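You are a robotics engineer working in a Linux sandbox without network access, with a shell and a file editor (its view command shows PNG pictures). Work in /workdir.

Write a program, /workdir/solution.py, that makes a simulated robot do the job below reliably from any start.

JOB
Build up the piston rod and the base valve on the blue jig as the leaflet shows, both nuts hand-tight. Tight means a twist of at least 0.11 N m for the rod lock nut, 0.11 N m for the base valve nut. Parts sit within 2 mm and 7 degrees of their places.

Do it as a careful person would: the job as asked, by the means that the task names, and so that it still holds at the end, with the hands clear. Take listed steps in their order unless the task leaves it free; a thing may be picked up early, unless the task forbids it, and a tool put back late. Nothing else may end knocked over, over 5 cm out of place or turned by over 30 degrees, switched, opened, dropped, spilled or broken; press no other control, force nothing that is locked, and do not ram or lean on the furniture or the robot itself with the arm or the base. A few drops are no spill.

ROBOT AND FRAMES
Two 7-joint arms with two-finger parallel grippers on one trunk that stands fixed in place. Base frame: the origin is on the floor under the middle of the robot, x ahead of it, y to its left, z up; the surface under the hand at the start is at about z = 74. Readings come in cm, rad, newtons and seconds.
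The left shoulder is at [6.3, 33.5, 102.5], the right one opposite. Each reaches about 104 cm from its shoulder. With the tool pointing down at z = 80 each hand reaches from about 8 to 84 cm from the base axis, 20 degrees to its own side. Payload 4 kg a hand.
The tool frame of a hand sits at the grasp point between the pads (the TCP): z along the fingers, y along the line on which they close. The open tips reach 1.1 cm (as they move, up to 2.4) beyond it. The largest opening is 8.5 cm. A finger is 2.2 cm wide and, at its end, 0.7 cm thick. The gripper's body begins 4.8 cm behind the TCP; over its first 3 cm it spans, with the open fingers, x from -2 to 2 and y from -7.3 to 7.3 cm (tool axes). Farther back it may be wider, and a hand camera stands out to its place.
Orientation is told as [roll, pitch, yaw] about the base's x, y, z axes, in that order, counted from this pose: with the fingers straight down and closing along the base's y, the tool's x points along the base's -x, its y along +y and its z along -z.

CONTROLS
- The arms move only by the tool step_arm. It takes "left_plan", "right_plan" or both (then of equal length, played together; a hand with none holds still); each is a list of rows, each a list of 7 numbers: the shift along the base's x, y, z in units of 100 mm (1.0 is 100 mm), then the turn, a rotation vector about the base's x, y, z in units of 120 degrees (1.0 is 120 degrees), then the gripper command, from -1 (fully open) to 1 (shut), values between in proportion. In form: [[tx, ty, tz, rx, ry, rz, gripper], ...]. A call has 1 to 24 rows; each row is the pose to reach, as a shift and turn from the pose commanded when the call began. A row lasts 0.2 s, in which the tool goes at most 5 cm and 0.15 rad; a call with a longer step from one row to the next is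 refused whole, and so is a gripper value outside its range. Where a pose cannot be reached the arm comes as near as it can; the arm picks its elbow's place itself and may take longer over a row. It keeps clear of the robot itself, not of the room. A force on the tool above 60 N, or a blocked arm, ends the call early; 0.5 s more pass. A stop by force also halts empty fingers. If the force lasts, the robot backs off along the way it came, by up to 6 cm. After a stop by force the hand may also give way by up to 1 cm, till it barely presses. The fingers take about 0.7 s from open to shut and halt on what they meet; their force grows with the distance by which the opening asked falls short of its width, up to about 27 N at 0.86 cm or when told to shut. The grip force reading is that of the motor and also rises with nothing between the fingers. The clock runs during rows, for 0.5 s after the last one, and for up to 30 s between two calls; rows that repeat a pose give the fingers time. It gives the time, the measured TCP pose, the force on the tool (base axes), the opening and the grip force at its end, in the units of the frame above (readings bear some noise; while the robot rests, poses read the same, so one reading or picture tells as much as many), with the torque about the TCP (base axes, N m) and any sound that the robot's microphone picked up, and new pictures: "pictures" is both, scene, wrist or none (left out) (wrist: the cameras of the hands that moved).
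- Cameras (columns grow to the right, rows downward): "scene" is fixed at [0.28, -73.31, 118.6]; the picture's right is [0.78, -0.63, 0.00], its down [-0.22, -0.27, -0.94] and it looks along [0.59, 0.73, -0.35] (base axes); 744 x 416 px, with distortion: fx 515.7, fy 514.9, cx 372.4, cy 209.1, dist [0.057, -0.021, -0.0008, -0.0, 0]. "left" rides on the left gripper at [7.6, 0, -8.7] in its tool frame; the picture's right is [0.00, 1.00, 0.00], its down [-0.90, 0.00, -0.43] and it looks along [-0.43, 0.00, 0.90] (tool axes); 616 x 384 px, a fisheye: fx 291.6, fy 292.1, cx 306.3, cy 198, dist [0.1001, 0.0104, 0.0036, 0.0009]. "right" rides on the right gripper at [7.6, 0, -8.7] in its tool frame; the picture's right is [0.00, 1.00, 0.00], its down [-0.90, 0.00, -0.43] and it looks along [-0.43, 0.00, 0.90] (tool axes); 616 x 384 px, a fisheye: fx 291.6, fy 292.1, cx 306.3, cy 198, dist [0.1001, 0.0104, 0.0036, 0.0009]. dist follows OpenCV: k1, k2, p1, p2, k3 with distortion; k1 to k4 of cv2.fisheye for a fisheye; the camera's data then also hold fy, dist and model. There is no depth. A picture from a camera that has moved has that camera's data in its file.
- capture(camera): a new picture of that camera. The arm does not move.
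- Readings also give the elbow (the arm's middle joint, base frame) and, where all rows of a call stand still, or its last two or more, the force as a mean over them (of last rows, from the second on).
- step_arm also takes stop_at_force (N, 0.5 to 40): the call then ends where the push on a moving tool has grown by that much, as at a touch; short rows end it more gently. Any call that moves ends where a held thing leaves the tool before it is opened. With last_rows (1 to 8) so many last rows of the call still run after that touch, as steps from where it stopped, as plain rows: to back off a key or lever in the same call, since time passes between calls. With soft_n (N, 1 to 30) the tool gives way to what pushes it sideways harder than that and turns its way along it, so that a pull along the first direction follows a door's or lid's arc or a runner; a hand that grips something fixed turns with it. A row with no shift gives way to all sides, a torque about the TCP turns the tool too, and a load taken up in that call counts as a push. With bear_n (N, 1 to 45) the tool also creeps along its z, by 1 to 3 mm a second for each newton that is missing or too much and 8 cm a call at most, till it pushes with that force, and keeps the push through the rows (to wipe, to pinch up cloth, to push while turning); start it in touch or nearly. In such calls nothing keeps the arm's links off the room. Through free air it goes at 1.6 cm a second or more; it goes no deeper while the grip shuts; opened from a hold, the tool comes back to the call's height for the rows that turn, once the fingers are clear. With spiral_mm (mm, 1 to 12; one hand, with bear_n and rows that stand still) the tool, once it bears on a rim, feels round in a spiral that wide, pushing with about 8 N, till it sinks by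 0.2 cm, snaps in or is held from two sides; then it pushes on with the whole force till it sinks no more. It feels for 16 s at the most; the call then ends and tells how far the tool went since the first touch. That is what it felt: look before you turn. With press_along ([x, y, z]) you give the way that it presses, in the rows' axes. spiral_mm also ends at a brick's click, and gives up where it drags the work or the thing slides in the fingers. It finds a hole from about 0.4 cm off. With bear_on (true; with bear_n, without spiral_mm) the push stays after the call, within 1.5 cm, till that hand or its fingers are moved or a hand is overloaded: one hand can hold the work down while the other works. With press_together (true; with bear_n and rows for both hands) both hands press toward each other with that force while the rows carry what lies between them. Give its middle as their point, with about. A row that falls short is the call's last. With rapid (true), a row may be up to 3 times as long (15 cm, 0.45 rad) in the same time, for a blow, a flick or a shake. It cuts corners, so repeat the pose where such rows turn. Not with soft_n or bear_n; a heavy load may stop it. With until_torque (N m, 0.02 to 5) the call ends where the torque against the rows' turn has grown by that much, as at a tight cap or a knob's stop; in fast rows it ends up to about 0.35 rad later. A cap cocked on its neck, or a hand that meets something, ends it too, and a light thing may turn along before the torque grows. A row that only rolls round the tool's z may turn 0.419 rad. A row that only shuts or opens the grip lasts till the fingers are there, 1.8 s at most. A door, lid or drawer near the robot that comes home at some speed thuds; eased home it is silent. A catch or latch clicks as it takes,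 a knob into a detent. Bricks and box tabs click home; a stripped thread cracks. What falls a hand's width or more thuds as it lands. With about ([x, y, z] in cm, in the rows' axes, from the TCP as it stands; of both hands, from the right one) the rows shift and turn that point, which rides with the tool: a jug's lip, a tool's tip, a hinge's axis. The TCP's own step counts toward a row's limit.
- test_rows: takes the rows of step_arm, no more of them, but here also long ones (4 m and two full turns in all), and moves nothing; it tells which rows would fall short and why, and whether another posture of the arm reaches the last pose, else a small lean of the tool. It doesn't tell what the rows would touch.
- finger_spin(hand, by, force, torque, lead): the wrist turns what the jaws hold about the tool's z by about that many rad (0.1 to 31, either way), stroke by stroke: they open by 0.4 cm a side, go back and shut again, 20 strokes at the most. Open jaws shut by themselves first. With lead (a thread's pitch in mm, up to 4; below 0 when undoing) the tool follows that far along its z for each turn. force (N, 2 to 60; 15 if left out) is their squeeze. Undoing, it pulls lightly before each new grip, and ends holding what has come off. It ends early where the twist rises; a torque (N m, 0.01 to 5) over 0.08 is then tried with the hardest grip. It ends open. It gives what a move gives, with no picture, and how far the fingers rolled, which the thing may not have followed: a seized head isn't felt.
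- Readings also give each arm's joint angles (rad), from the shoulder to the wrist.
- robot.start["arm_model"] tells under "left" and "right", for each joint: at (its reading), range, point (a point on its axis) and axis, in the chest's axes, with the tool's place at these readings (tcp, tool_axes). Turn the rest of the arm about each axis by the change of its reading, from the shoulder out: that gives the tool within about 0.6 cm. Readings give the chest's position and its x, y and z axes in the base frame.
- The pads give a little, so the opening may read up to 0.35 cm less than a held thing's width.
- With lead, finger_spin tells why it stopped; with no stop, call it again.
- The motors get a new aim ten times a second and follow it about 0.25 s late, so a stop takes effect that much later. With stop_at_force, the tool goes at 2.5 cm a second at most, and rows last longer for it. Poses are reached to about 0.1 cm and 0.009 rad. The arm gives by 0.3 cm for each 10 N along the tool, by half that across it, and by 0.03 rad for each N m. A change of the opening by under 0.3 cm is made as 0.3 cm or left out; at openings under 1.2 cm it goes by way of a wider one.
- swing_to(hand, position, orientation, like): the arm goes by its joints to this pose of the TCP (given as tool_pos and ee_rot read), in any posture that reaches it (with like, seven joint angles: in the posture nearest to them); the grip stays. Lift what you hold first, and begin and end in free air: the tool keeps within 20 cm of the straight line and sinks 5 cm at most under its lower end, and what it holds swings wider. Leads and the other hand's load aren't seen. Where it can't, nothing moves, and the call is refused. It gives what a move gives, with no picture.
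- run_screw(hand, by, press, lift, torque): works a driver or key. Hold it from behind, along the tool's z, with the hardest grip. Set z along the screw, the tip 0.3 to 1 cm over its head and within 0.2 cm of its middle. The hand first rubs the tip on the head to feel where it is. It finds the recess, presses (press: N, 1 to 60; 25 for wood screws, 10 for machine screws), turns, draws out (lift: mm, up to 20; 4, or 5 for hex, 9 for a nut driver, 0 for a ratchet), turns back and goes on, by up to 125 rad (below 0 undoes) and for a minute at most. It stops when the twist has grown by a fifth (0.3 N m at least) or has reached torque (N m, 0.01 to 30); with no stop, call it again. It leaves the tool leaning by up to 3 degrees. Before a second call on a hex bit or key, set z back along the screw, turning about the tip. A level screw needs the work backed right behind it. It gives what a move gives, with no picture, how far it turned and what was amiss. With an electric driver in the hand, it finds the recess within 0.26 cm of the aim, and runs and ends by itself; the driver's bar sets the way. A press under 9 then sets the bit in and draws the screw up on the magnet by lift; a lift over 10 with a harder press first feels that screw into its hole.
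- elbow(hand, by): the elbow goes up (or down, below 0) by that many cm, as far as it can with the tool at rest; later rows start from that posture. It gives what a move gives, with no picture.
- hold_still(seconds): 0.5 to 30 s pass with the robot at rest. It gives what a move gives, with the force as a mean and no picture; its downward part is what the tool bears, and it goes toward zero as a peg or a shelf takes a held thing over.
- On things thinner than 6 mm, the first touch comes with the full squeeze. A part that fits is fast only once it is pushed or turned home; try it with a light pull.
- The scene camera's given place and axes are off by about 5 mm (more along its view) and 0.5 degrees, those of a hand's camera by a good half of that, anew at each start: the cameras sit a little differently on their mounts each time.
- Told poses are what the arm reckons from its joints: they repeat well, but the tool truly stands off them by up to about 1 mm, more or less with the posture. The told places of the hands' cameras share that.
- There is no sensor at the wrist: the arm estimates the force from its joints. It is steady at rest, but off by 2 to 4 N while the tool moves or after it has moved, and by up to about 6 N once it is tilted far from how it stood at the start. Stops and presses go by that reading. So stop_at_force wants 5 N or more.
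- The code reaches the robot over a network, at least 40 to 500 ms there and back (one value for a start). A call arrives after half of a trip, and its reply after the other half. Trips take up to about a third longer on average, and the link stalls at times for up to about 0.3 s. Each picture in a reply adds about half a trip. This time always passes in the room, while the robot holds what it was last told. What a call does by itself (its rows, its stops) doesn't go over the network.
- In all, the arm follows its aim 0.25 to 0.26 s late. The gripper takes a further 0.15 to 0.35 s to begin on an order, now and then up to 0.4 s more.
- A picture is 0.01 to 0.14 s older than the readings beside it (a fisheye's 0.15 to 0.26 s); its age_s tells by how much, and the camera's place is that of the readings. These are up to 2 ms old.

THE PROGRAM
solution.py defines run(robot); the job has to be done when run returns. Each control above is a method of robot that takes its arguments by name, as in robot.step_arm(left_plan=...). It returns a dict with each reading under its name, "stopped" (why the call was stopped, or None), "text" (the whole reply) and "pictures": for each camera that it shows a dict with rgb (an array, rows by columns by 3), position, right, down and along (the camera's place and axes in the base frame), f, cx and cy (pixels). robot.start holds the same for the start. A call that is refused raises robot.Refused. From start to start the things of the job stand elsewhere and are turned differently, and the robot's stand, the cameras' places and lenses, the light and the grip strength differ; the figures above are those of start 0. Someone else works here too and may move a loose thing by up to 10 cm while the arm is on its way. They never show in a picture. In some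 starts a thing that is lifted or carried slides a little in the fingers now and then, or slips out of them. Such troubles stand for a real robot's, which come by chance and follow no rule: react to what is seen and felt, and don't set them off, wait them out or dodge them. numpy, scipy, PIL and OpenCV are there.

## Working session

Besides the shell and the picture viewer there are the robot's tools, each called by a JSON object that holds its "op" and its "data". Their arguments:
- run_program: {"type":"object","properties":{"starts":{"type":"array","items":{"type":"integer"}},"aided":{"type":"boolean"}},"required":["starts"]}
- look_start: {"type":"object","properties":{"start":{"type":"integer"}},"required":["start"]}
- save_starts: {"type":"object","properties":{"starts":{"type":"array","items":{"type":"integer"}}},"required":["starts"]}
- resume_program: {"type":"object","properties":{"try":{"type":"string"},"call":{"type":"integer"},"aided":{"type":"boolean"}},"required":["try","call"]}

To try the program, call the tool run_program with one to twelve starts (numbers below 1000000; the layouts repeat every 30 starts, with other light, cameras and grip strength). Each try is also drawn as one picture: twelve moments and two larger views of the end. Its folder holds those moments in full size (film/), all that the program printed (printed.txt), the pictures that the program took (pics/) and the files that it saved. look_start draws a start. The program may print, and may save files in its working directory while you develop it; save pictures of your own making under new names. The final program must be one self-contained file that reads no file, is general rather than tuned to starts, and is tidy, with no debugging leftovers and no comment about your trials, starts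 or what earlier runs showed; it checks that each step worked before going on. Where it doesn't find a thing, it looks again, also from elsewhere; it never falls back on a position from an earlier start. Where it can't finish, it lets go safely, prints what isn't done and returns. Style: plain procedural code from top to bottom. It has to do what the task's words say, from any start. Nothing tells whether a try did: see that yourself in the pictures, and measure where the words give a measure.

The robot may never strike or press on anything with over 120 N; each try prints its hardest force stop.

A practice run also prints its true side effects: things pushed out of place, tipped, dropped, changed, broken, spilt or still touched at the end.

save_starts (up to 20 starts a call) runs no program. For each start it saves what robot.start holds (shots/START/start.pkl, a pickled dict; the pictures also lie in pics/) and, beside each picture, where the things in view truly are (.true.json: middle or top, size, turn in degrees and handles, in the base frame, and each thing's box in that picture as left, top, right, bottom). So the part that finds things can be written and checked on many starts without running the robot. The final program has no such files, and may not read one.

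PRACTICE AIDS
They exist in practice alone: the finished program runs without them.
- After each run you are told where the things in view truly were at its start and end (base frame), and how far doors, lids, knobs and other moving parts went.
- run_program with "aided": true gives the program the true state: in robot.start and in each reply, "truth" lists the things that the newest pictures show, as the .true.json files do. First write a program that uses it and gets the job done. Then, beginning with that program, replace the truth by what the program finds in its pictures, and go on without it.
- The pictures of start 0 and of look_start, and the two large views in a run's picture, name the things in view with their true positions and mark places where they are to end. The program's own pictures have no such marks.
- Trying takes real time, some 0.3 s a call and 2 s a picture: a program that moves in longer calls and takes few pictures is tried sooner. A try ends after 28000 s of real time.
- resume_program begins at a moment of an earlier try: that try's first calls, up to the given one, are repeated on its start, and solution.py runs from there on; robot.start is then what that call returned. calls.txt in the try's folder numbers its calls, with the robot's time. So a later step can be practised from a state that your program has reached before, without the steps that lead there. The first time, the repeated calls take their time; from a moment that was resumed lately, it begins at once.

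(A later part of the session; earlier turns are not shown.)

```bash
cd /workdir/runs; grep -v "elbow off\|truth\|holds" 046_start461/trace.txt | tail -14 | cut -c1-260; echo; awk '/DROP/{f=1} f' 046_start450/trace.txt | grep "fit_outline\|choose_turn\|grasp  ->\|truth\|lower!\|move!\|choose_place" | cut -c1-210 | head -40; grep run_down 046_start451/trace.txt | tail -1 | tr ' ' '\n' | tail -36 | tr '\n' ' '
```

```text
1023 1967.9   >set_down (<turn valve bolt left grip [ 54.35   4.19  76.83  15.33 -12.  ] -> t68 w0.8 pt [0.   0.   2.25] rest 2.87>)
1023 1967.9     choose ((<valve bolt [46. 12.] foot 74.0 lean 0.00 to 15>),(38,30,46,22),(valve bolt,nest,3.55)) -> <valve bolt [46. 12.] right t38 50/30 post None>
1023 1967.9    choose_place (<turn valve bolt left grip [ 54.35   4.19  76.83  15.33 -12.  ] -> t68 w0.8 pt [0.   0.   2.25] rest 2.87>) -> (<valve bolt [46. 12.] foot 74.0 lean 0.00 to 15>,([ 43.99  11.46 106.    15.13  68.  ],[43.99 11.46 82.71 15.13 68.  ],
1023 1967.9     way_between (left,[ 54.35   4.23  81.88  15.13 -12.15],[43.99 11.46 82.71 15.13 68.  ],0.80,0.95) -> ([49.19  8.46 81.88 15.13 68.  ],[49.19  8.46 82.71 15.13 68.  ],[43.99 11.46 82.71 15.13 68.  ])
1024 1967.9     text step_arm ['left hand out of reach, approached as far as the arm can: row 15 (row 15: joint 6, 7 at its end (1 is at the shoulder); short by 1.5 cm and 0.0 rad)']
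1024 1975.4     move! left want [43.99 11.46 82.71 15.13 68.  ] at [45.28 10.64 82.76 15.31 67.95] F [0.0, 0.8, -1.2] w 0.76 
1027 1980.7     text step_arm ['left hand out of reach, approached as far as the arm can: row 7 (row 7: joint 6, 7 at its end (1 is at the shoulder); short by 0.8 cm and 0.0 rad)']
1027 1984.2     move! left want [43.99 11.46 82.71 15.13 68.  ] at [44.12 11.46 86.37 14.96 67.72] F [0.0, -0.3, -1.2] w 0.76 
1027 1984.2    carry (<turn valve bolt left grip [ 54.35   4.19  76.83  15.33 -12.  ] -> t68 w0.8 pt [0.   0.   2.25] rest 2.87>,[43.99 11.46 82.71 15.13 68.  ]) -> False
1028 1984.2    text step_arm ['left hand out of reach, approached as far as the arm can: row 2 (row 2: joint 6, 7 at its end (1 is at the shoulder); short by 0.5 cm and 0.0 rad)']
1029 1985.3    text step_arm ['left hand out of reach, approached as far as the arm can: row 7 (row 7: joint 6, 7 at its end (1 is at the shoulder); short by 0.3 cm and 0.017 rad)']
1030 1987.3    text step_arm ['left hand out of reach, approached as far as the arm can: row 1 (row 1: joint 6, 7 at its end (1 is at the shoulder); short by 1.6 cm and 0.017 rad)']
1031 1988.2    text step_arm ['left hand out of reach, approached as far as the arm can: row 1 (row 1: joint 6, 7 at its end (1 is at the shoulder); short by 3.0 cm and 0.017 rad)']
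1032 1989.2    REFUSED step_arm {'left_plan': [[-0.04107336953761589, 0.03064510931773743, -0.5407127640276599, -0.005618846325840951, -0.005777317794918554, -0.002745337059537798, 1.0], [-0.04107336953761589, 0.03064510931773743, - row 1 steps farther than a 

 833 1589.8    fit_outline ((view,view,view,view,view),valve bolt,[66.39  0.7 ],(([41.98  8.39],1.12,75.20),([ 43.27 -32.62],1.90,75.10),([ 65.85 -37.04],1.05,74.85),([ 71.18 -28.34],1.45,76.10),([59.97  7.5 ],
 833 1589.8    truth 
 833 1589.8   choose_turn (<valve bolt [66.74  1.12] foot 74.0 lean 77.70 to -125>) -> None
 833 1589.8   choose_turn (<valve bolt [66.74  1.12] foot 74.0 lean 77.70 to -125>) -> <turn valve bolt right grip [65.51 -0.66 77.88 55.32 20.  ] -> t-52 w0.8 pt [-0.85  0.    2.25] rest 2.78>
 841 1622.8   grasp  -> False
 860 1651.8    fit_outline ((view,view,view,view,view),valve bolt,[66.74  1.12],(([41.98  8.39],1.12,75.20),([ 43.27 -32.62],1.90,75.10),([ 65.85 -37.04],1.05,74.85),([ 71.18 -28.34],1.45,76.10),([59.97  7.5 ],
 860 1651.8    truth 
 860 1651.8   choose_turn (<valve bolt [66.71  1.06] foot 74.0 lean 96.70 to -119>) -> None
 860 1651.8   choose_turn (<valve bolt [66.71  1.06] foot 74.0 lean 96.70 to -119>) -> <turn valve bolt right grip [  65.44   -1.19   76.99 -119.49  -20.  ] -> t68 w0.8 pt [0.45 0.   2.25] rest 2.81>
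 864 1678.6    lower! right want [  65.44   -1.19   76.99 -119.49  -20.  ] at [  65.47   -1.2    77.87 -119.46  -19.88] F [-0.3, 0.6, 0.8] w 1.87 g 0.0 stopped in row 6 (right hand): the force on the tool chang
 869 1685.3   grasp  -> False
 888 1726.0    fit_outline ((view,view,view,view,view),valve bolt,[66.71  1.06],(([41.98  8.39],1.12,75.20),([ 43.27 -32.62],1.90,75.10),([ 65.85 -37.04],1.05,74.85),([ 71.18 -28.34],1.45,76.10),([59.97  7.5 ],
 888 1726.0    truth 
 888 1726.0   choose_turn (<valve bolt [66.72  1.04] foot 74.0 lean 93.47 to -120>) -> None
 888 1726.0   choose_turn (<valve bolt [66.72  1.04] foot 74.0 lean 93.47 to -120>) -> <turn valve bolt left grip [  65.42   -1.21   77.1  -120.02  -20.  ] -> t68 w0.8 pt [0.45 0.   2.25] rest 2.78>
 896 1755.5    move! left want [  65.42   -1.21   79.1  -120.02  -20.  ] at [  65.44   -1.22   78.33 -120.15  -19.6 ] F [-0.6, -0.1, -0.1] w 1.87 
 897 1756.7   grasp  -> False
 917 1792.9    fit_outline ((view,view,view,view,view),valve bolt,[66.72  1.04],(([41.98  8.39],1.12,75.20),([ 43.27 -32.62],1.90,75.10),([ 65.85 -37.04],1.05,74.85),([ 71.18 -28.34],1.45,76.10),([59.97  7.5 ],
 917 1792.9    truth 
 917 1792.9   choose_turn (<valve bolt [66.74  1.04] foot 74.0 lean 94.92 to -120>) -> None
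 917 1792.9   choose_turn (<valve bolt [66.74  1.04] foot 74.0 lean 94.92 to -120>) -> <turn valve bolt left grip [  65.1    -1.77   76.97 -120.36   -4.  ] -> t76 w0.8 pt [-0.85  0.    2.25] rest 2.86>
 925 1819.8    move! left want [  65.1    -1.77   78.97 -120.36   -4.  ] at [  65.08   -1.76   78.24 -120.4    -3.72] F [-0.4, 1.2, 0.7] w 1.87 
 926 1821.0   grasp  -> False
 972 1907.8    fit_outline ((view,view,view,view,view),valve bolt,[66.42  0.68],(([41.98  8.39],1.12,75.20),([ 43.27 -32.62],1.90,75.10),([ 65.85 -37.04],1.05,74.85),([ 71.18 -28.34],1.45,76.10),([59.97  7.5 ],
 972 1907.8    truth 
 972 1907.8   choose_turn (<valve bolt [66.74  1.04] foot 74.0 lean 93.71 to -121>) -> None
 972 1907.8   choose_turn (<valve bolt [66.74  1.04] foot 74.0 lean 93.71 to -121>) -> <turn valve bolt right grip [  65.4    -1.18   77.09 -121.01  -20.  ] -> t68 w0.8 pt [0.45 0.   2.25] rest 2.78>
 976 1935.7    lower! right want [  65.4    -1.18   77.09 -121.01  -20.  ] at [  65.44   -1.2    77.86 -120.95  -19.88] F [0.1, 0.4, 2.5] w 1.87 g 0.1 stopped in row 6 (right hand): the force on the tool change
 981 1942.2   grasp  -> False
1000 1982.5    fit_outline ((view,view,view,view,view),valve bolt,[66.74  1.04],(([41.98  8.39],1.12,75.20),([ 43.27 -32.62],1.90,75.10),([ 65.85 -37.04],1.05,74.85),([ 71.18 -28.34],1.45,76.10),([59.97  7.5 ],
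1000 1982.5    truth 
1000 1982.5   choose_turn (<valve bolt [66.73  1.07] foot 74.0 lean 94.57 to -120>) -> None
1000 1982.5   choose_turn (<valve bolt [66.73  1.07] foot 74.0 lean 94.57 to -120>) -> <turn valve bolt left grip [  65.43   -1.17   77.06 -120.09  -20.  ] -> t68 w0.8 pt [0.45 0.   2.25] rest 2.79>
1005 2006.3    lower! left want [  65.43   -1.17   77.06 -120.09  -20.  ] at [  65.44   -1.18   77.82 -120.03  -19.82] F [-1.3, 1.9, 1.8] w 1.87 g 0.1 stopped in row 6 (left hand): the force on the tool changed
1010 2012.9   grasp  -> False
1030 2048.9    fit_outline ((view,view,view,view,view),valve bolt,[66.73  1.07],(([41.98  8.39],1.12,75.20),([ 43.27 -32.62],1.90,75.10),([ 65.85 -37.04],1.05,74.85),([ 71.18 -28.34],1.45,76.10),([59.97  7.5 ],
1030 2048.9    truth 
1030 2048.9   choose_turn (<valve bolt [66.75  1.06] foot 74.0 lean 96.35 to -120>) -> None
1030 2048.9   choose_turn (<valve bolt [66.75  1.06] foot 74.0 lean 96.35 to -120>) -> <turn valve bolt left grip [  65.15   -1.76   76.92 -119.64   -4.  ] -> t76 w0.8 pt [-0.85  0.    2.25] rest 2.86>
1035 2070.9    lower! left want [  65.15   -1.76   76.92 -119.64   -4.  ] at [  65.17   -1.77   77.67 -120.     -3.9 ] F [-0.4, 0.9, 1.6] w 1.9 g 0.3 stopped in row 6 (left hand): the force on the tool changed 
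1.71/2/-1 1.71/4/-1 1.67/5/0 1.67/4/1 1.67/3/-1 1.67/2/3 1.67/2/2 1.67/1/1 1.71/4/-2 1.71/2/-3 1.75/3/-1 1.98/3/-1 1.71/3/-1 1.75/1/-1 1.98/1/-0 1.71/1/-2 1.75/1/0 1.98/2/2 1.71/1/2 1.75/0/0 1.98/2/0 1.71/2/-1 1.75/1/1 1.98/1/1 1.71/2/2 1.75/3/1 1.98/2/-0 1.71/3/0 1.75/0/0 1.98/1/0 1.67/2/0 1.75/0/-0 1.98/1/-3 1.71/3/-0 1.75/1/-0 1.94/2/2 
```

```bash
cd /workdir/dev; ls; cat build.sh; cat p1_core.py
```

```text
an.py
an2.py
ba.py
bak
bak2
bak3
bak4
bak5
bak6
base.py
build.sh
chk.py
data_run.py
dio.py
e1.py
e10.py
e11.py
e12.py
e13.py
e14.py
e15.py
e16.py
e17.py
e18.py
e19.py
e2.py
e20.py
e21.py
e22.py
e23.py
e24.py
e25.py
e26.py
e27.py
e28.py
e3.py
e30.py
e31.py
e32.py
e33.py
e34.py
e35.py
e36.py
e37.py
e38.py
e39.py
e4.py
e40.py
e41.py
e42.py
e43.py
e44.py
e45.py
e46.py
e47.py
e48.py
e48a.py
e49.py
e5.py
e50.py
e51.py
e52.py
e53.py
e54.py
e6.py
e7.py
e8.py
e9.py
ed.py
ev.py
ev2.py
fin.py
fing.py
geo.py
ins.py
lay.pkl
lib.py
mo.py
mont.py
mounts.pkl
old_p2.txt
old_p4.txt
p1_core.py
p2_see.py
p3_plan.py
p4_job.py
pv.py
stock.pkl
surv.pkl
sv.py
t1.py
t2.py
t3.py
t4.py
tail.py
tr.sh
x1.py
x10.py
x11.py
x12.py
x2.py
x3.py
x4.py
x5.py
x6.py
x7.py
x8.py
x9.py
x_head.py
#!/bin/bash
cd /workdir/dev; if [ "$1" = final ]; then cat p[0-9]_*.py > ../solution.py; else cat p[0-9]_*.py tail.py $1 > ../solution.py; fi; python -m py_compile ../solution.py && wc -l ../solution.py
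"""Builds up the piston rod and the base valve on the blue jig.

Lengths are in cm, angles in degrees. A pose is (x, y, z, azimuth, tilt): the fingers lean
by the tilt from straight down toward the azimuth, with the hand camera on the upper side.
"""
from collections import namedtuple
from itertools import product
from types import SimpleNamespace

import cv2
import numpy as np
from scipy import ndimage, optimize
from scipy.spatial.transform import Rotation

TABLE = 74.0
HOVER = TABLE + 5.5
TRAVEL = 106.0
CELL = 0.15
WIDE = 8.5
CLEAR, TIGHT = 0.1, -0.7  # the least gap to the generously drawn obstacles: as a rule, and as a last resort
SIDE = {"left": 1, "right": -1}
CAMERA_PLACE = np.array([7.6, 0.0, -8.7])
CAMERA_AXES = np.array([[0, 1, 0], [-0.9026, 0, -0.4305], [-0.4305, 0, 0.9026]])
TOOL_AT_ZERO = np.diag([-1.0, 1.0, -1.0])
GREY = (0.35, 0.1, 0.0)

JIG_SIZE, BOARD_SIZE = (20.0, 9.0), (17.0, 11.0)
JIG_TOP, SCREW_TOP, CLAMP_TOP, SHOULDER = TABLE + 1.2, TABLE + 1.42, TABLE + 4.2, TABLE + 15.6
BOARD_TOP, PEG_SEAT, PEG_TOP = TABLE + 0.8, TABLE + 1.9, TABLE + 3.1
LEAFLET_HEIGHT, LEAFLET_LEAN = 27.0, 0.56
PITCH, NUT_FLATS = 0.125, 1.7

# How far and which way a part that catches on a post is shifted for the next attempt.
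NUDGES = [(0, 0), *product([0.09], (0, 180, 90, 270)), *product([0.16], (45, 225, 135, 315, 0, 180, 90, 270))]

# The camera's places for looking at the jig: how far short of it, how high, how far round it, and the hand's tilt.
JIG_VIEWS = (2, 119, 0, 25), (6, 111, -70, 28), (2, 111, 0, 12), (6, 111, 70, 28), (6, 111, 0, 45)

# What the parts go onto: how far along the jig it stands, its top, and the radii of the edges on that top.
POSTS = {"rod": (4.5, TABLE + 20.5, (0.2, 0.5)),
         "nest": (-5.5, TABLE + 4.15, (1.4, 1.75)),
         "bolt": (-5.5, TABLE + 7.65, (0.2, 0.45))}

# The pads take a part where it has this width, this far (lift) above its foot. From afar it is a spot:
# radius, tones of its rim, blueness of its core. From close by its top has the tones of face at the radius ring.
Part = namedtuple("Part", "size height width lift spot ring face")
PARTS = {
    "foam buffer": Part(3.4, 2.6, 3.4, 0.2, (2.08, 0.50, -0.38, 0.02, -0.40), 1.0, (0.51, -0.41, 0.20)),
    "striker cap": Part(4.4, 1.0, 4.4, 0.15, (2.55, 1.28, 0.10, -0.76, 0.05), 1.4, (1.36, 0.10, -0.84)),
    "rod seal": Part(3.6, 0.9, 3.6, 0.2, (1.88, 0.34, 0.12, -0.70, 0.05), 1.5, (0.35, 0.12, -0.93)),
    "guide bush": Part(4.2, 2.0, 2.8, 0.8, (2.22, 0.34, 0.13, 0.07, -0.02), 1.1, (0.34, 0.13, 0.0)),
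    "rebound bumper": Part(2.5, 1.0, 2.5, 0.15, (1.66, 0.87, -0.32, -0.21, -0.13), 0.95, (1.02, -0.54, -0.25)),
    "top-out spring": Part(2.2, 2.6, 2.2, 0.3, (1.47, -0.02, 0.59, -0.65, 0.59), 0.92, (-0.01, 0.68, -0.45)),
    "spring collar": Part(2.8, 0.8, 2.8, 0.15, (1.61, 0.37, 0.07, 0.44, 0.04), 1.0, (0.36, 0.07, 0.43)),
    "stop plate": Part(2.3, 0.5, 2.3, -0.4, (1.25, 0.36, 0.12, -0.05, 0.10), 0.8, (0.35, 0.12, -0.18)),
    "small disc": Part(1.9, 0.2, 1.9, -0.4, (1.05, 0.49, -0.28, -0.20, -0.05), 0.7, (0.56, -0.55, -0.45)),
    "large disc": Part(2.7, 0.2, 2.7, -0.4, (1.5, 0.0, 0.56, -0.25, 0.25), 0.9, (-0.07, 0.64, -0.43)),
    "banded piston": Part(3.2, 1.5, 3.2, 0.15, (1.88, 0.81, -0.26, -0.59, -0.30), 1.35, (0.88, -0.38, -0.61)),
    "spacer sleeve": Part(1.8, 1.0, 1.8, 0.15, (0.98, 0.24, 0.09, -0.88, 0.08), 0.65, (0.33, 0.12, -0.92)),
    "rod lock nut": Part(1.9, 1.2, 1.7, 0.2, (1.01, 0.29, 0.04, -0.21, 0.27), 0.52, (0.15, 0.46, -0.37)),
    "valve bolt": Part(1.9, 4.1, 0.8, 1.0, (1.05, 0.35, -0.15, -0.18, -0.14), 0.68, (0.40, -0.20, -0.25)),
    "valve body": Part(3.6, 1.1, 3.6, 0.15, (1.89, 0.37, 0.08, -0.21, 0.09), 1.5, (0.36, 0.08, -0.20)),
    "cone spring": Part(2.05, 1.2, 1.9, 0.17, (1.36, 0.56, 0.55, -0.48, 0.31), 0.8, (0.80, 0.80, -0.56)),
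    "base valve nut": Part(1.9, 0.85, 1.7, 0.15, (0.98, 0.32, 0.08, -0.07, 0.08), 0.62, (0.34, 0.09, -0.08)),
}

# Parts that have a right way up: how high their widest section is, and their widths just above it and at the top.
ONE_WAY = {"foam buffer": (1.1, 3.1, 2.6), "striker cap": (0.5, 3.9, 3.9), "rod seal": (0.9, 3.6, 3.6),
           "guide bush": (0.6, 2.8, 2.8), "rod lock nut": (0.8, 1.45, 1.45), "valve bolt": (0.7, 0.8, 0.8),
           "cone spring": (0.1, 2.2, 1.6)}

# How far from upright the tapered parts lean when they lie on their side.
ON_SIDE = {"guide bush": 116, "cone spring": 104, "valve bolt": 99}

# Rings that show on a part's top alone: their radius, a plain radius beside them, and which tone differs by how much.
MARKS = {"striker cap": (1.9, 1.6, 2, -0.18), "rod seal": (1.1, 1.45, 2, 0.4), "rod lock nut": (0.45, 0.75, 1, 0.6)}

# The leaflet's steps: the part, what it goes onto, and how high over the bench its foot comes to lie.
STEPS = [("foam buffer", "rod", 4.2), ("striker cap", "rod", 6.8), ("rod seal", "rod", 7.8),
         ("guide bush", "rod", 8.7), ("rebound bumper", "rod", 10.7), ("top-out spring", "rod", 11.7),
         ("spring collar", "rod", 14.25), ("stop plate", "rod", 15.65), ("small disc", "rod", 16.2),
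         ("large disc", "rod", 16.4), ("banded piston", "rod", 16.65), ("large disc", "rod", 18.2),
         ("small disc", "rod", 18.45), ("spacer sleeve", "rod", 18.7), ("rod lock nut", "rod", 19.7),
         ("valve bolt", "nest", 3.55), ("valve body", "bolt", 4.35), ("large disc", "bolt", 5.5),
         ("cone spring", "bolt", 5.7), ("base valve nut", "bolt", 6.9)]

now = SimpleNamespace()


# ---------------------------------------------------------------- moving

def heading(angle):
    return np.array([np.cos(np.radians(angle)), np.sin(np.radians(angle))])


def wrap(angle, period=360):
    return (angle + period / 2) % period - period / 2


def tool_axes(azimuth, tilt):
    turn = Rotation.from_euler("ZY", [azimuth, -tilt], degrees=True)
    return turn.as_matrix() @ np.diag([1.0, -1.0, -1.0])


def measured_axes(hand):
    return Rotation.from_euler("xyz", now.reply[hand + "_ee_rot"]).as_matrix() @ TOOL_AT_ZERO


def pose_of(hand):
    axes = measured_axes(hand)
    azimuth = np.degrees(np.arctan2(axes[0, 1], -axes[1, 1]))
    tilt = np.degrees(np.arctan2(axes[2, 0], -axes[2, 2]))
    return np.array([*now.reply[hand + "_tool_pos"], azimuth, tilt])


def opening(hand):
    return now.reply[hand + "_gripper_width"]


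def shifted(pose, dx=0.0, dy=0.0, dz=0.0):
    return np.array(pose, float) + [dx, dy, dz, 0, 0]


def at_height(pose, z):
    return shifted(pose, dz=z - pose[2])


def pose_with(point, place, azimuth, tilt):
    """The pose that puts this point of the tool's frame at this place."""
    return np.array([*(place - tool_axes(azimuth, tilt) @ point), azimuth, tilt])


def line_through(poses, step, turn):
    """Poses at most a step and a turn apart, along straight lines from the first pose through the others."""
    path, pose = [], poses[0]
    for target in poses[1:]:
        way = np.array(target, float) - pose
        way[3] = wrap(way[3])
        count = int(max(1, np.ceil(np.linalg.norm(way[:3]) / step), np.ceil(np.hypot(*way[3:]) / turn)))
        path += [pose + way * (k + 1) / count for k in range(count)]
        pose = path[-1]
    return path


def note(hand, reply, wanted=None):
    """Keeps a reply, and the pose from which the hand's next rows count: its readings scatter round that pose."""
    now.reply = reply
    place, axes = np.array(reply[hand + "_tool_pos"]), measured_axes(hand)
    if wanted is not None and np.abs(wanted[:3] - place).max() < 0.12:
        turn = Rotation.from_matrix(tool_axes(*wanted[3:]) @ axes.T).as_rotvec()
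        place, axes = place + 0.7 * (wanted[:3] - place), Rotation.from_rotvec(0.7 * turn).as_matrix() @ axes
    now.aim[hand] = place, axes


def rows_for(hand, poses):
    place, axes = now.aim[hand]
    rows = []
    for pose in poses:
        turn = Rotation.from_matrix(tool_axes(*pose[3:]) @ axes.T).as_rotvec() / np.radians(120)
        rows.append([float(v) for v in (*(pose[:3] - place) / 10, *turn, now.grip[hand])])
    return rows


def set_width(hand, width):
    now.grip[hand] = float(np.clip(1 - width / 4.27, -1, 1))


def jaws(hand, width):
    set_width(hand, width)
    now.reply = now.robot.step_arm(**{hand + "_plan": [[0, 0, 0, 0, 0, 0, now.grip[hand]]] * 3})


def move(hand, *targets, step=4.5, width=None, hold=0):
    """Goes through the poses in straight lines; tells whether the last one was reached."""
    if width is not None:
        set_width(hand, width)
    path = line_through([pose_of(hand), *targets], step, 7.5)
    path += path[-1:] * hold
    while path:
        part, path = path[:24], path[24:]
        try:
            note(hand, now.robot.step_arm(**{hand + "_plan": rows_for(hand, part)}), part[-1])
        except now.robot.Refused:
            return False
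        miss = pose_of(hand) - part[-1]
        if now.reply["stopped"] or np.abs(miss[:3]).max() > 0.5 or np.abs(wrap(miss[3:])).max() > 2.5:
            return False
    return True


def lower(hand, pose, step, force):
    """Goes straight down to the pose; tells whether it got there without a touch."""
    over = at_height(pose, pose_of(hand)[2])
    path = line_through([pose_of(hand), over], 3, 5)[:-1] + line_through([over, pose], step, 5)
    for first in range(0, len(path), 24):
        part = path[first:first + 24]
        reply = now.robot.step_arm(**{hand + "_plan": rows_for(hand, part)}, stop_at_force=force)
        note(hand, reply, at_height(pose, reply[hand + "_tool_pos"][2]) if reply["stopped"] else part[-1])
        if reply["stopped"]:
            return False
    return True


def arm_posture(hand, pose):
    """Joint angles with the elbow straight up, the wrist's distance from the shoulder, and the elbow."""
    side, axes, upper, fore = SIDE[hand], tool_axes(*pose[3:]), 42.1, 31.4
    shoulder = np.array([6.0, 33.0 * side, 102.5])
    wrist = np.array(pose[:3]) - 31.0 * axes[:, 2] - shoulder
    span, plane = np.linalg.norm(wrist), np.arctan2(wrist[1], wrist[0])
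    bend = np.arccos(np.clip((span ** 2 - upper ** 2 - fore ** 2) / (2 * upper * fore), -1, 1))
    lean = np.arccos(wrist[2] / span) - np.arctan2(fore * np.sin(bend), upper + fore * np.cos(bend))
    rest = Rotation.from_euler("ZY", [plane, lean + bend]).as_matrix().T @ axes @ np.diag([-1.0, -1.0, 1.0])
    twist, spin = np.arctan2(rest[1, 2], rest[0, 2]), np.arctan2(rest[2, 1], -rest[2, 0])
    pitch = np.arccos(np.clip(rest[2, 2], -1, 1))
    if abs(twist) > np.pi / 2:
        twist, pitch, spin = wrap(twist + np.pi, 2 * np.pi), -pitch, wrap(spin + np.pi, 2 * np.pi)
    elbow = shoulder + upper * np.array([np.sin(lean) * np.cos(plane), np.sin(lean) * np.sin(plane), np.cos(lean)])
    return np.array([-side * plane, lean, 0, bend, side * twist, pitch, side * spin]), span, elbow


def swing(hand, pose):
    """Goes by the joints to a pose in free air, ending with the elbow up."""
    orientation = Rotation.from_matrix(tool_axes(*pose[3:]) @ TOOL_AT_ZERO).as_euler("xyz")
    try:
        reply = now.robot.swing_to(hand=hand, position=[float(v) for v in pose[:3]], orientation=orientation.tolist(),
                                   like=arm_posture(hand, pose)[0].tolist())
    except now.robot.Refused:
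        return False
    note(hand, reply, pose)
    return np.abs(pose_of(hand)[:3] - pose[:3]).max() < 1


def pivot(hand, angle, point):
    """Turns the hand about the plumb line through this point of the tool, counterclockwise as seen from above."""
    count, about = int(abs(angle) / 8) + 1, (measured_axes(hand) @ point).tolist()
    rows = [[0, 0, 0, 0, 0, float(angle / 120 * (k + 1) / count), now.grip[hand]] for k in range(count)]
    note(hand, now.robot.step_arm(**{hand + "_plan": rows}, about=about))


def entry_over(hand, pose):
    """A pose at travel height over this one, drawn toward the shoulder as far as the reach needs."""
    entry = at_height(pose, max(TRAVEL, pose[2]))
    inward = np.array([6, 33 * SIDE[hand]]) + 31 * tool_axes(*pose[3:])[:2, 2] - pose[:2]
    for _ in range(25):
        if arm_posture(hand, entry)[1] < 71:
            break
        entry = shifted(entry, *inward / np.linalg.norm(inward))
    return entry


def rise(hand):
    pose = pose_of(hand)
    if pose[2] < TRAVEL - 1:
        move(hand, at_height(pose, min(pose[2] + 4, TRAVEL)), entry_over(hand, pose))


def other_hand(hand):
    return "left" if hand == "right" else "right"


def rest_pose(hand):
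    return np.array([30, 52 * SIDE[hand], 110, 0, 10.0])


def park(hand):
    if np.linalg.norm(pose_of(hand)[:3] - rest_pose(hand)[:3]) > 3:
        rise(hand)
        if not swing(hand, rest_pose(hand)):
            move(hand, rest_pose(hand))


def travel(hand, pose):
    """Clears the other hand away and goes to a pose at travel height."""
    park(other_hand(hand))
    rise(hand)
    if swing(hand, pose) or swing(hand, pose):
        return True
    park(hand)
    return swing(hand, pose) or move(hand, pose)


# ---------------------------------------------------------------- cameras

def mounted(view, mounts):
    """The view with its camera placed by the tool's pose and by the correction of that hand's mount."""
    mount = mounts[view["hand"]]
    axes = CAMERA_AXES @ Rotation.from_rotvec(mount[3:]).as_matrix().T @ view["tool"].T
    return dict(view, axes=axes, place=view["tcp"] + view["tool"] @ (CAMERA_PLACE + mount[:3]))


def tones(rgb):
    """Redness, blueness and lightness of each pixel as logarithms, counted from the green bench's."""
    logs = np.log(cv2.GaussianBlur(rgb.astype(np.float32), (0, 0), 0.6) + 12)
    tone = np.dstack([logs[..., 0] - logs[..., 1], logs[..., 2] - logs[..., 1], logs[..., 1]])
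    bench = (tone[..., 0] < -0.2) & (np.abs(tone[..., 1]) < 0.3) & (tone[..., 2] > 4)
    return tone - (np.median(tone[bench], axis=0) if bench.sum() > 500 else np.float32([-0.4, -0.1, 4.9]))


def look(hand):
    now.reply = now.robot.step_arm(**{hand + "_plan": [[0, 0, 0, 0, 0, 0, now.grip[hand]]]}, pictures="wrist")
    view = dict(now.reply["pictures"][hand], hand=hand, tool=measured_axes(hand), opening=opening(hand),
                tcp=np.array(now.reply[hand + "_tool_pos"]))
    view["tone"] = tones(view["rgb"])
    return mounted(view, now.mounts)


def project(view, points):
    local = (np.asarray(points, float) - view["place"]) @ view["axes"].T
    off = np.hypot(local[..., 0], local[..., 1]) + 1e-9
    angle = np.arctan2(off, local[..., 2])
    scale = angle * np.polyval([*view["dist"][3::-1], 1], angle ** 2) / off
    return local[..., :2] * scale[..., None] * [view["f"], view["fy"]] + [view["cx"], view["cy"]]


def camera_over(x, y, z, azimuth, tilt):
    """The pose that puts the hand's camera at this place."""
    return pose_with(CAMERA_PLACE, np.array([x, y, z]), azimuth, tilt)
```

```bash
cd /workdir/dev; cat p3_plan.py
```

```text
# ---------------------------------------------------------------- choosing poses

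def finger_reach(width):
    return np.sqrt(5.749 ** 2 - (width / 2 - 0.57) ** 2) - 3.3


def grip_point(width, tilt):
    """Where a part's axis passes between the pads, level with their lowest corners, in the tool's frame."""
    ahead = 1.1 * max(1 - tilt / 38, 0) * heading(tilt)
    return np.array([ahead[0] - 1.1, 0.0, finger_reach(width) + ahead[1]])


def pose_for(xy, z, azimuth, tilt, width):
    """The pose that puts the grip point at this place."""
    return pose_with(grip_point(width, tilt), np.array([*xy, z]), azimuth, tilt)


def hand_spheres(width):
    """Spheres (x, y, z, radius in the tool's frame) that cover the fingers, gripper, camera and wrist."""
    tip, half = finger_reach(width), width / 2
    chains = [((0, 0, -9.5, 4.2), (0, 0, -31, 5.2), 8), ((-3.6, 0, -8.8, 2.2), (-3.6, 0, -10.2, 2.2), 2),
              ((4, 0, -12, 1.3), (8.3, 0, -10, 2.1), 4), ((6.8, -3.2, -15.3, 2.2), (6.8, 3.2, -15.3, 2.2), 4)]
    for side in (-1, 1):
        knuckle, joint = (0, side * (half + 1.1), tip - 4, 1.4), (0, side * 5.6, -6.3, 1.8)
        chains += [((x, side * (half + 0.35), tip - 0.3, 0.45), knuckle, 7) for x in (-0.8, 0, 0.8)]
        chains += [(knuckle, joint, 6), (joint, (0, 0, -7, 2.5), 4)]
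    return np.vstack([np.linspace(*chain) for chain in chains])


def block(xy, top, radius=0.0, half=(0.0, 0.0), angle=0.0):
    """A thing that stands on the bench, as an upright box with rounded corners."""
    return [*xy, *half, *heading(angle), radius, top]


def gaps(spheres, blocks):
    """The gap between each sphere (x, y, z, radius) and each block."""
    spheres, blocks = np.array(spheres)[:, None], np.array(blocks)
    dx, dy = spheres[..., 0] - blocks[:, 0], spheres[..., 1] - blocks[:, 1]
    along = np.abs(dx * blocks[:, 4] + dy * blocks[:, 5]) - blocks[:, 2]
    across = np.abs(dy * blocks[:, 4] - dx * blocks[:, 5]) - blocks[:, 3]
    aside = np.maximum(np.hypot(np.maximum(along, 0), np.maximum(across, 0)) - blocks[:, 6], 0)
    return np.hypot(aside, np.maximum(spheres[..., 2] - blocks[:, 7], 0)) - spheres[..., 3]


def clearance(hand, poses, width, blocks, load=0.0):
    """The least gap between the blocks and the hand, the forearm or a load of this radius, at any of these poses."""
    local, spheres = np.vstack([hand_spheres(width), [-0.5, 0, finger_reach(width) - 0.5, load]]), []
    for pose in poses:
        axes = tool_axes(*pose[3:])
        spheres.append(np.c_[pose[:3] + local[:, :3] @ axes.T, local[:, 3]])
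        spheres.append(np.linspace([*(pose[:3] - 31 * axes[:, 2]), 5.5], [*arm_posture(hand, pose)[2], 5.5], 7))
    return gaps(np.vstack(spheres), blocks).min()


def strain(hand, pose):
    """How awkward a pose is for the arm; infinite where it is out of reach."""
    joints, span, _ = arm_posture(hand, pose)
    if not 28 < span < 72.6 or abs(joints[5]) > 1.92 or abs(joints[6]) > 2.8 or abs(joints[0]) > 2:
        return np.inf
    return 0.3 * joints[6] ** 2 + 0.3 * joints[5] ** 2 + 0.02 * (max(span - 62, 0) ** 2 + max(38 - span, 0) ** 2)


def reaches(hand, pose):
    return np.isfinite(strain(hand, pose))


def blocks_for(hand, but=None):
    """All that this hand has to keep clear of, but for the post or thing that it is going to and what that lies on."""
    (foot, low, high), goal = now.leaflet, getattr(but, "xy", np.zeros(2))
    levels = np.linspace(0.3, np.sqrt(LEAFLET_HEIGHT), 12) ** 2
    middle, half = (low + high) / 2, (high - low) / 2
    blocks = [block((foot + LEAFLET_LEAN * under + 10, middle), TABLE + top, 0, (10.3, half + 0.3))
              for under, top in zip(levels, levels[1:])]
    blocks += [block(plate[0], top, 0, np.divide(size, 2), plate[1]) for plate, size, top in
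               ((now.jig, JIG_SIZE, JIG_TOP), (now.board, BOARD_SIZE, BOARD_TOP)) if ground(goal) != top]
    blocks += [block(peg, PEG_TOP, 0.55) for peg in pegs() if np.linalg.norm(peg - goal) > 0.7]
    blocks += [block(screw[:2], SCREW_TOP + 0.2, 0.5) for screw in screws_of(now.jig)]
    blocks.append(block(post_place("rod"), CLAMP_TOP, 0, (2.4, 2.4), now.jig[1]))
    blocks.append(block(rest_pose(other_hand(hand))[:2], 150, 9))
    stacked = [("rod", POSTS["rod"][1], 0.6), ("nest", POSTS["nest"][1], 1.6)]
    stacked += [(post, TABLE + seat + PARTS[name].height, PARTS[name].size / 2)
                for name, post, seat in now.done + now.todo[:1]]
    blocks += [block(post_place(post), top, radius) for post, top, radius in stacked
               if but not in list(POSTS) or POSTS[post][0] != POSTS[but][0]]
    for thing in now.things:
        size, height = PARTS[thing.name][:2]
        if thing.lean != 0:
            size, height = size + height, max(size, height)
        if thing is not but:
            blocks.append(block(thing.xy, thing.foot + height, size / 2))
    return blocks


def way_cost(hand, way, widths, blocks, least=CLEAR):
    """What speaks against a way whose stretches are gone with these openings; infinite where it is barred."""
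    cost = max(strain(hand, pose) for pose in way[1:])
    if not np.isfinite(cost + strain(hand, way[0])):
        return np.inf
    gap = min(clearance(hand, np.linspace(start, end, 4 + int(np.hypot(*(end - start)[:2]) / 2.5)), width, blocks)
              for start, end, width in zip(way, way[1:], widths))
    return cost + 2 * max(2.2 - gap, 0) ** 2 if gap > least else np.inf


def above(xy, pose):
    """The pose that has the camera straight over this place, as high and turned as in the given pose."""
    return camera_over(*xy, pose[2] + (tool_axes(*pose[3:]) @ CAMERA_PLACE)[2], *pose[3:])


def lift_for(thing):
    """How far above a thing's foot the pads' corners can take it."""
    return max(PARTS[thing.name].lift, float(ground(thing.xy)) - thing.foot)


def way_to_bench(hand, thing, point, azimuth, tilt, plumb_view=False):
    """Entry, viewing pose, hover and grip that bring this point of the tool to a thing that stands upright."""
    grip = pose_with(point, np.array([*thing.xy, thing.foot + lift_for(thing)]), azimuth, tilt)
    hover = pose_with(point, np.array([*thing.xy, HOVER]), azimuth, tilt)
    viewing = above(thing.xy, hover) if plumb_view else hover
    return [entry_over(hand, viewing), viewing, hover, grip]


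def way_between(hand, start, goal, width, load):
    """A free way for a load that keeps low over the bench, with one corner at which it changes height; or None."""
    (low, high), blocks = sorted((start, goal), key=lambda pose: pose[2]), blocks_for(hand)
    corners = [low[:2]] + [high[:2] + away * heading(angle) for away in (6, 11, 17, 24) for angle in range(0, 360, 30)]
    corners.sort(key=lambda xy: 0.4 * np.linalg.norm(xy - low[:2]) + np.linalg.norm(xy - high[:2]))
    needed = np.clip(clearance(hand, [start, goal], width, blocks, load) - 0.1, 0.1, 1.2)
    for xy in corners:
        way = [np.r_[xy, start[2], high[3:]], np.r_[xy, goal[2], high[3:]], goal]
        poses = line_through([start, *way], 2, 5)
        if all(reaches(hand, pose) for pose in poses) and clearance(hand, poses, width, blocks, load) > needed:
            return way
    return None


def release_height(step):
    """How low the pads' corners go before the part is let go."""
    part, top, seat = PARTS[step[0]], POSTS[step[1]][1], TABLE + step[2]
    return seat + part.lift if step[1] == "nest" else max(seat + max(part.lift, 0) + 0.25, top - 12)


def way_to_post(hand, step, xy, azimuth, tilt):
    """Entry, a pose short of the post, a pose over it, and the pose where the part is let go."""
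    part = PARTS[step[0]]
    over = pose_for(xy, POSTS[step[1]][1] + max(part.lift, 0) + 0.8, azimuth, tilt, part.width)
    short = shifted(over, *-6 * heading(azimuth), 0.5)
    return [entry_over(hand, short), short, over, pose_for(xy, release_height(step), azimuth, tilt, part.width)]


def stroke_for(tilt):
    """How far a nut is turned with one grip; a leaning hand soon swings out of reach."""
    return 60 if tilt else 120


def post_cost(hand, step, azimuth, tilt, blocks):
    xy, width = post_place(step[1]), PARTS[step[0]].width
    turns = range(0, stroke_for(tilt) + 1, 15) if step[0].endswith("nut") else ()
    stroke = [pose_for(xy, release_height(step), azimuth - turn, tilt, width) for turn in turns]
    way = way_to_post(hand, step, xy, azimuth, tilt) + stroke[1:]
    return way_cost(hand, way, [width + 1.2] * len(way), blocks)


def hands_for(step, tilt):
    """The hands that can do a step with this tilt."""
    return [hand for hand in SIDE if any(np.isfinite(post_cost(hand, step, azimuth, tilt, blocks_for(hand, step[1])))
                                         for azimuth in range(-90, 91, 10))]


def tilts_for(step):
    """Nuts are turned with the hand as upright as the reach allows; a long way down the rod needs a leaning hand."""
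    name, post, seat = step
    if name == "cone spring":
        return 0, 4, 7
    if not name.endswith("nut"):
        return (38, 33, 44, 50) if post == "rod" and TABLE + seat < SHOULDER else (38, 30, 46, 22)
    return [next((tilt for tilt in (0, 6, 9) if hands_for(step, tilt)), 12)]


def spares_for(thing):
    """By how much the jaws may be wider than the thing as they go down; the cone spring is wedged between them."""
    return (0,) if thing.name == "cone spring" and thing.lean == 0 else (0.9, 0.5)


def is_barred(thing, hand, azimuth, tilt):
    """Whether a grip like this one has failed before."""
    return any(hand == other and abs(wrap(azimuth - pose[3])) < 25 and abs(tilt - pose[4]) < 10
               for other, pose in thing.barred)


def choose(things, tilts, step=None, least=CLEAR):
    """The best thing, hand, tilt and azimuths with which to take one of the things and to do the step, or None."""
    best, plan, azimuths, width = np.inf, None, np.arange(0, 360, 10), PARTS[things[0].name].width
    for tilt, hand in product(tilts, SIDE):
        blocks, asides = blocks_for(hand, step and step[1]), (0, -0.55, 0.55) if step is None and tilt == 0 else (0,)
        put_azimuths = wrap(now.jig[1] + 90 + azimuths)
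        puts = np.array([post_cost(hand, step, azimuth, tilt, blocks) if step else 0 for azimuth in put_azimuths])
        for thing, azimuth, spare, aside in product(things, azimuths, spares_for(things[0]), asides):
            hexagon = step is not None and thing.corner is not None
            if hexagon and step[1] != "nest" and azimuth % 60:
                continue
            fitting = np.where((azimuths - azimuth) % 60 == 0, puts, np.inf) if hexagon and step[1] == "nest" else puts
            cost = fitting.min() + 0.15 * abs(tilt - tilts[0]) + 0.3 * (hand != now.hand)
            cost += 4 * (spare < 0.9) + 8 * abs(aside)
            azimuth, point = wrap(azimuth + (thing.corner or 0)), grip_point(width, tilt) + [aside, 0, 0]
            if cost < best and not is_barred(thing, hand, azimuth, tilt):
                way = way_to_bench(hand, thing, point, azimuth, tilt, step is not None)
                cost += way_cost(hand, way, (width + 3, width + spare, width + spare), blocks_for(hand, thing), least)
                if cost < best:
                    best, plan = cost, SimpleNamespace(
                        thing=thing, hand=hand, way=way, take=azimuth, put=put_azimuths[fitting.argmin()],
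                        tilt=tilt, width=width, spare=spare, point=point, lift=lift_for(thing),
                        rest=max(lift_for(thing), 0.06), lie=(0, 0))
    return plan


def choose_views(xy):
    """The hand and the poses from which this place is best seen from above and from all sides."""
    best, choice = np.inf, (None, [])
    for z, back, hand, azimuth in product((92, 100, 112), (0, 0.45), SIDE, range(-120, 121, 30)):
        blocks, shifts = blocks_for(hand), (z - TABLE) * np.array([heading(azimuth), heading(azimuth + 90)])
        if 0.8 * z + 8 * back >= best:
            continue
        poses = [camera_over(*xy + np.dot((ahead - back, aside), shifts), z, azimuth, min(tilt + 50 * back, 56))
                 for ahead, aside, tilt in ((0, 0, 15), (-0.75, 0, 52), (0, 0.7, 12), (0, -0.7, 12), (0.5, 0, -12))]
        entry = entry_over(hand, poses[0])
        costs = np.array([way_cost(hand, [entry, poses[0], pose], (WIDE, WIDE), blocks) for pose in poses])
        cost = np.minimum(costs, 8).sum() + 0.8 * z + 8 * back
        if cost < best and np.isfinite(costs[0]):
            best, choice = cost, (hand, [pose for pose, cost in zip(poses, costs) if np.isfinite(cost)])
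    return choice


def turns_for(thing):
    """Ways to turn a fallen thing, the cheapest first: cost, azimuth, width, how far up from the widest section it is
    taken, the tilts for taking it and for laying it down, its lean as it is let go, and how it then comes to lie."""
    part, (base, _, top) = PARTS[thing.name], sections(thing.name)
    period = 360 if thing.name in ONE_WAY else 180
    slack = 0.9 * np.degrees(np.arctan2(part.size / 2, bulk_height(thing.name))) - 8
    width, level = (top, 2.25) if thing.name == "valve bolt" else (part.size, 0)
    grips = [(thing.toward, thing.lean), (thing.toward + 180, -thing.lean)]
    if thing.lean % 180 == 0:
        grips = [(azimuth, lean) for azimuth in range(0, 360, 30) for lean in {thing.lean, -thing.lean}]
    turns, delay = set(), 6 * thing.moves
    for (azimuth, lean), first, most in product(grips, range(-52, 69, 8), (40, 52, 60, 68)):
        goals = [(0, 0, slack), (0, np.copysign(period, lean), slack), (24 + delay, lean, 1)]
        if abs(lean) > 125:
            goals.append((12 + delay, np.copysign(ON_SIDE.get(thing.name, 93), lean), 10))
        for cost, goal, allowed in goals:
            last = np.clip(first + lean - goal, 8 - most, 8 + most)
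            left = lean - last + first
            if abs(left - goal) < allowed:
                cost += 4 * (abs(left - goal) / allowed) ** 2
                turns.add((cost, azimuth, width, level, first, last, left, (0, goal % period)))
        if abs(abs(lean) - 90) < 30:
            halfway = (part.height - base) / 2
            turns.add((26 + delay, azimuth + 90, part.height, halfway, first, first, abs(lean), (-90, lean)))
    return sorted(turns)


def headroom(point, width, tilt):
    """How high a point between the pads has to be for the pads' corners and the hand to stay above the ground."""
    body, (cos, sin) = hand_spheres(width)[:18], heading(tilt)
    corner = (finger_reach(width) - point[2]) * cos + point[0] * sin + 1.1 * abs(sin)
    return max(corner, (body[:, 3] + 0.5 + (body[:, 2] - point[2]) * cos - (body[:, 0] - point[0]) * sin).max())


def choose_turn(thing, best=np.inf, least=CLEAR):
    """The best way to take a thing however it lies, and to lay it down upright or else nearer to that; or None."""
    (size, height), plan, blocks = PARTS[thing.name][:2], None, {hand: blocks_for(hand, thing) for hand in SIDE}
    middle = resting(rims(thing.name, thing.toward, thing.lean), thing.xy)
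    axis = circle(0, 1, thing.toward, thing.lean)[0]
    for (effort, azimuth, width, level, first, last, lean, lie), hand in product(turns_for(thing), SIDE):
        place = middle + level * axis
        if effort >= best or is_barred(thing, hand, azimuth, first):
            continue
        if not reaches(hand, pose_for(place[:2], place[2], azimuth, first, width)):
            continue
        depth = level * heading(lean)[0] - rims(thing.name, 0, lean)[..., 2].min()
        for back, aside, spare in product((1, 0.5, 0.2), (0, -0.45, 0.45, -0.85, 0.85), (1.1, 0.6)):
            point = np.array([aside, 0, finger_reach(width) - back])
            rest = max(headroom(point, width, last), depth) + 0.1
            cost = effort + (2 + 4 * height / size) * (rest - depth) + abs(aside) + 0.2 / back + 3 * (spare < 1)
            if cost < best and headroom(point, width, first) < place[2] - ground(place) - 0.1:
                grip = pose_with(point, place, wrap(azimuth), first)
                way = [entry_over(hand, grip), shifted(grip, dz=5), grip]
                cost += way_cost(hand, way, [width + spare] * 2, blocks[hand], least)
                if cost < best:
                    best, plan = cost, SimpleNamespace(thing=thing, hand=hand, way=way, tilt=last, width=width,
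                                                       spare=spare, point=point, lift=None, rest=rest, lie=lie)
    return plan


def choose_place(plan):
    """Where to lay the held part so that the work can go on: the thing as it will lie and the way there, or None."""
    hand, here, step = plan.hand, pose_of(plan.hand), now.todo[0]
    blocks, places = blocks_for(hand), level_grid((54, 0), (20, 52), 4, TABLE).reshape(-1, 3)
    room = gaps(np.c_[places, 0 * places[:, 0]], blocks + [block(plan.thing.xy, TABLE, 1)]).min(axis=1)
    spans = {side: np.linalg.norm(places[:, :2] - [6, 33 * SIDE[side]], axis=1) for side in SIDE}
    stretch = {side: np.maximum(np.abs(spans[side] - 52) - 10, 0) for side in SIDE}
    fitters = hands_for(step, tilts_for(step)[0]) or [hand]
    costs = 0.12 * np.linalg.norm(places[:, :2] - here[:2], axis=1) - 2 * np.minimum(room, 9) + 99 * (room < 2.5)
    costs += stretch[hand] + np.min([stretch[side] for side in fitters], axis=0)
    fallback, turns = None, np.arange(-160, 181, 20)
    for place in places[np.argsort(costs)[:40]]:
        downs = [pose_with(plan.point, place + [0, 0, plan.rest], wrap(here[3] + turn), plan.tilt) for turn in turns]
        ways = [[entry_over(hand, down), shifted(down, dz=5), down] for down in downs]
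        efforts = np.abs(turns) / 30 + [way_cost(hand, way, [plan.width + 1.2] * 2, blocks) for way in ways]
        for index in np.argsort(efforts)[:min(np.isfinite(efforts).sum(), 6 if plan.lie[1] else 1)]:
            thing = new_thing(plan.thing.name, place[:2], TABLE, 0)
            thing.toward, thing.lean = leaning(downs[index][3] + plan.lie[0], plan.lie[1])
            limit = 24 if thing.lean > 135 else 12
            if choose([thing], tilts_for(step), step) if thing.lean == 0 else choose_turn(thing, limit):
                return thing, ways[index]
            fallback = fallback or (thing, ways[index])
    return fallback
```

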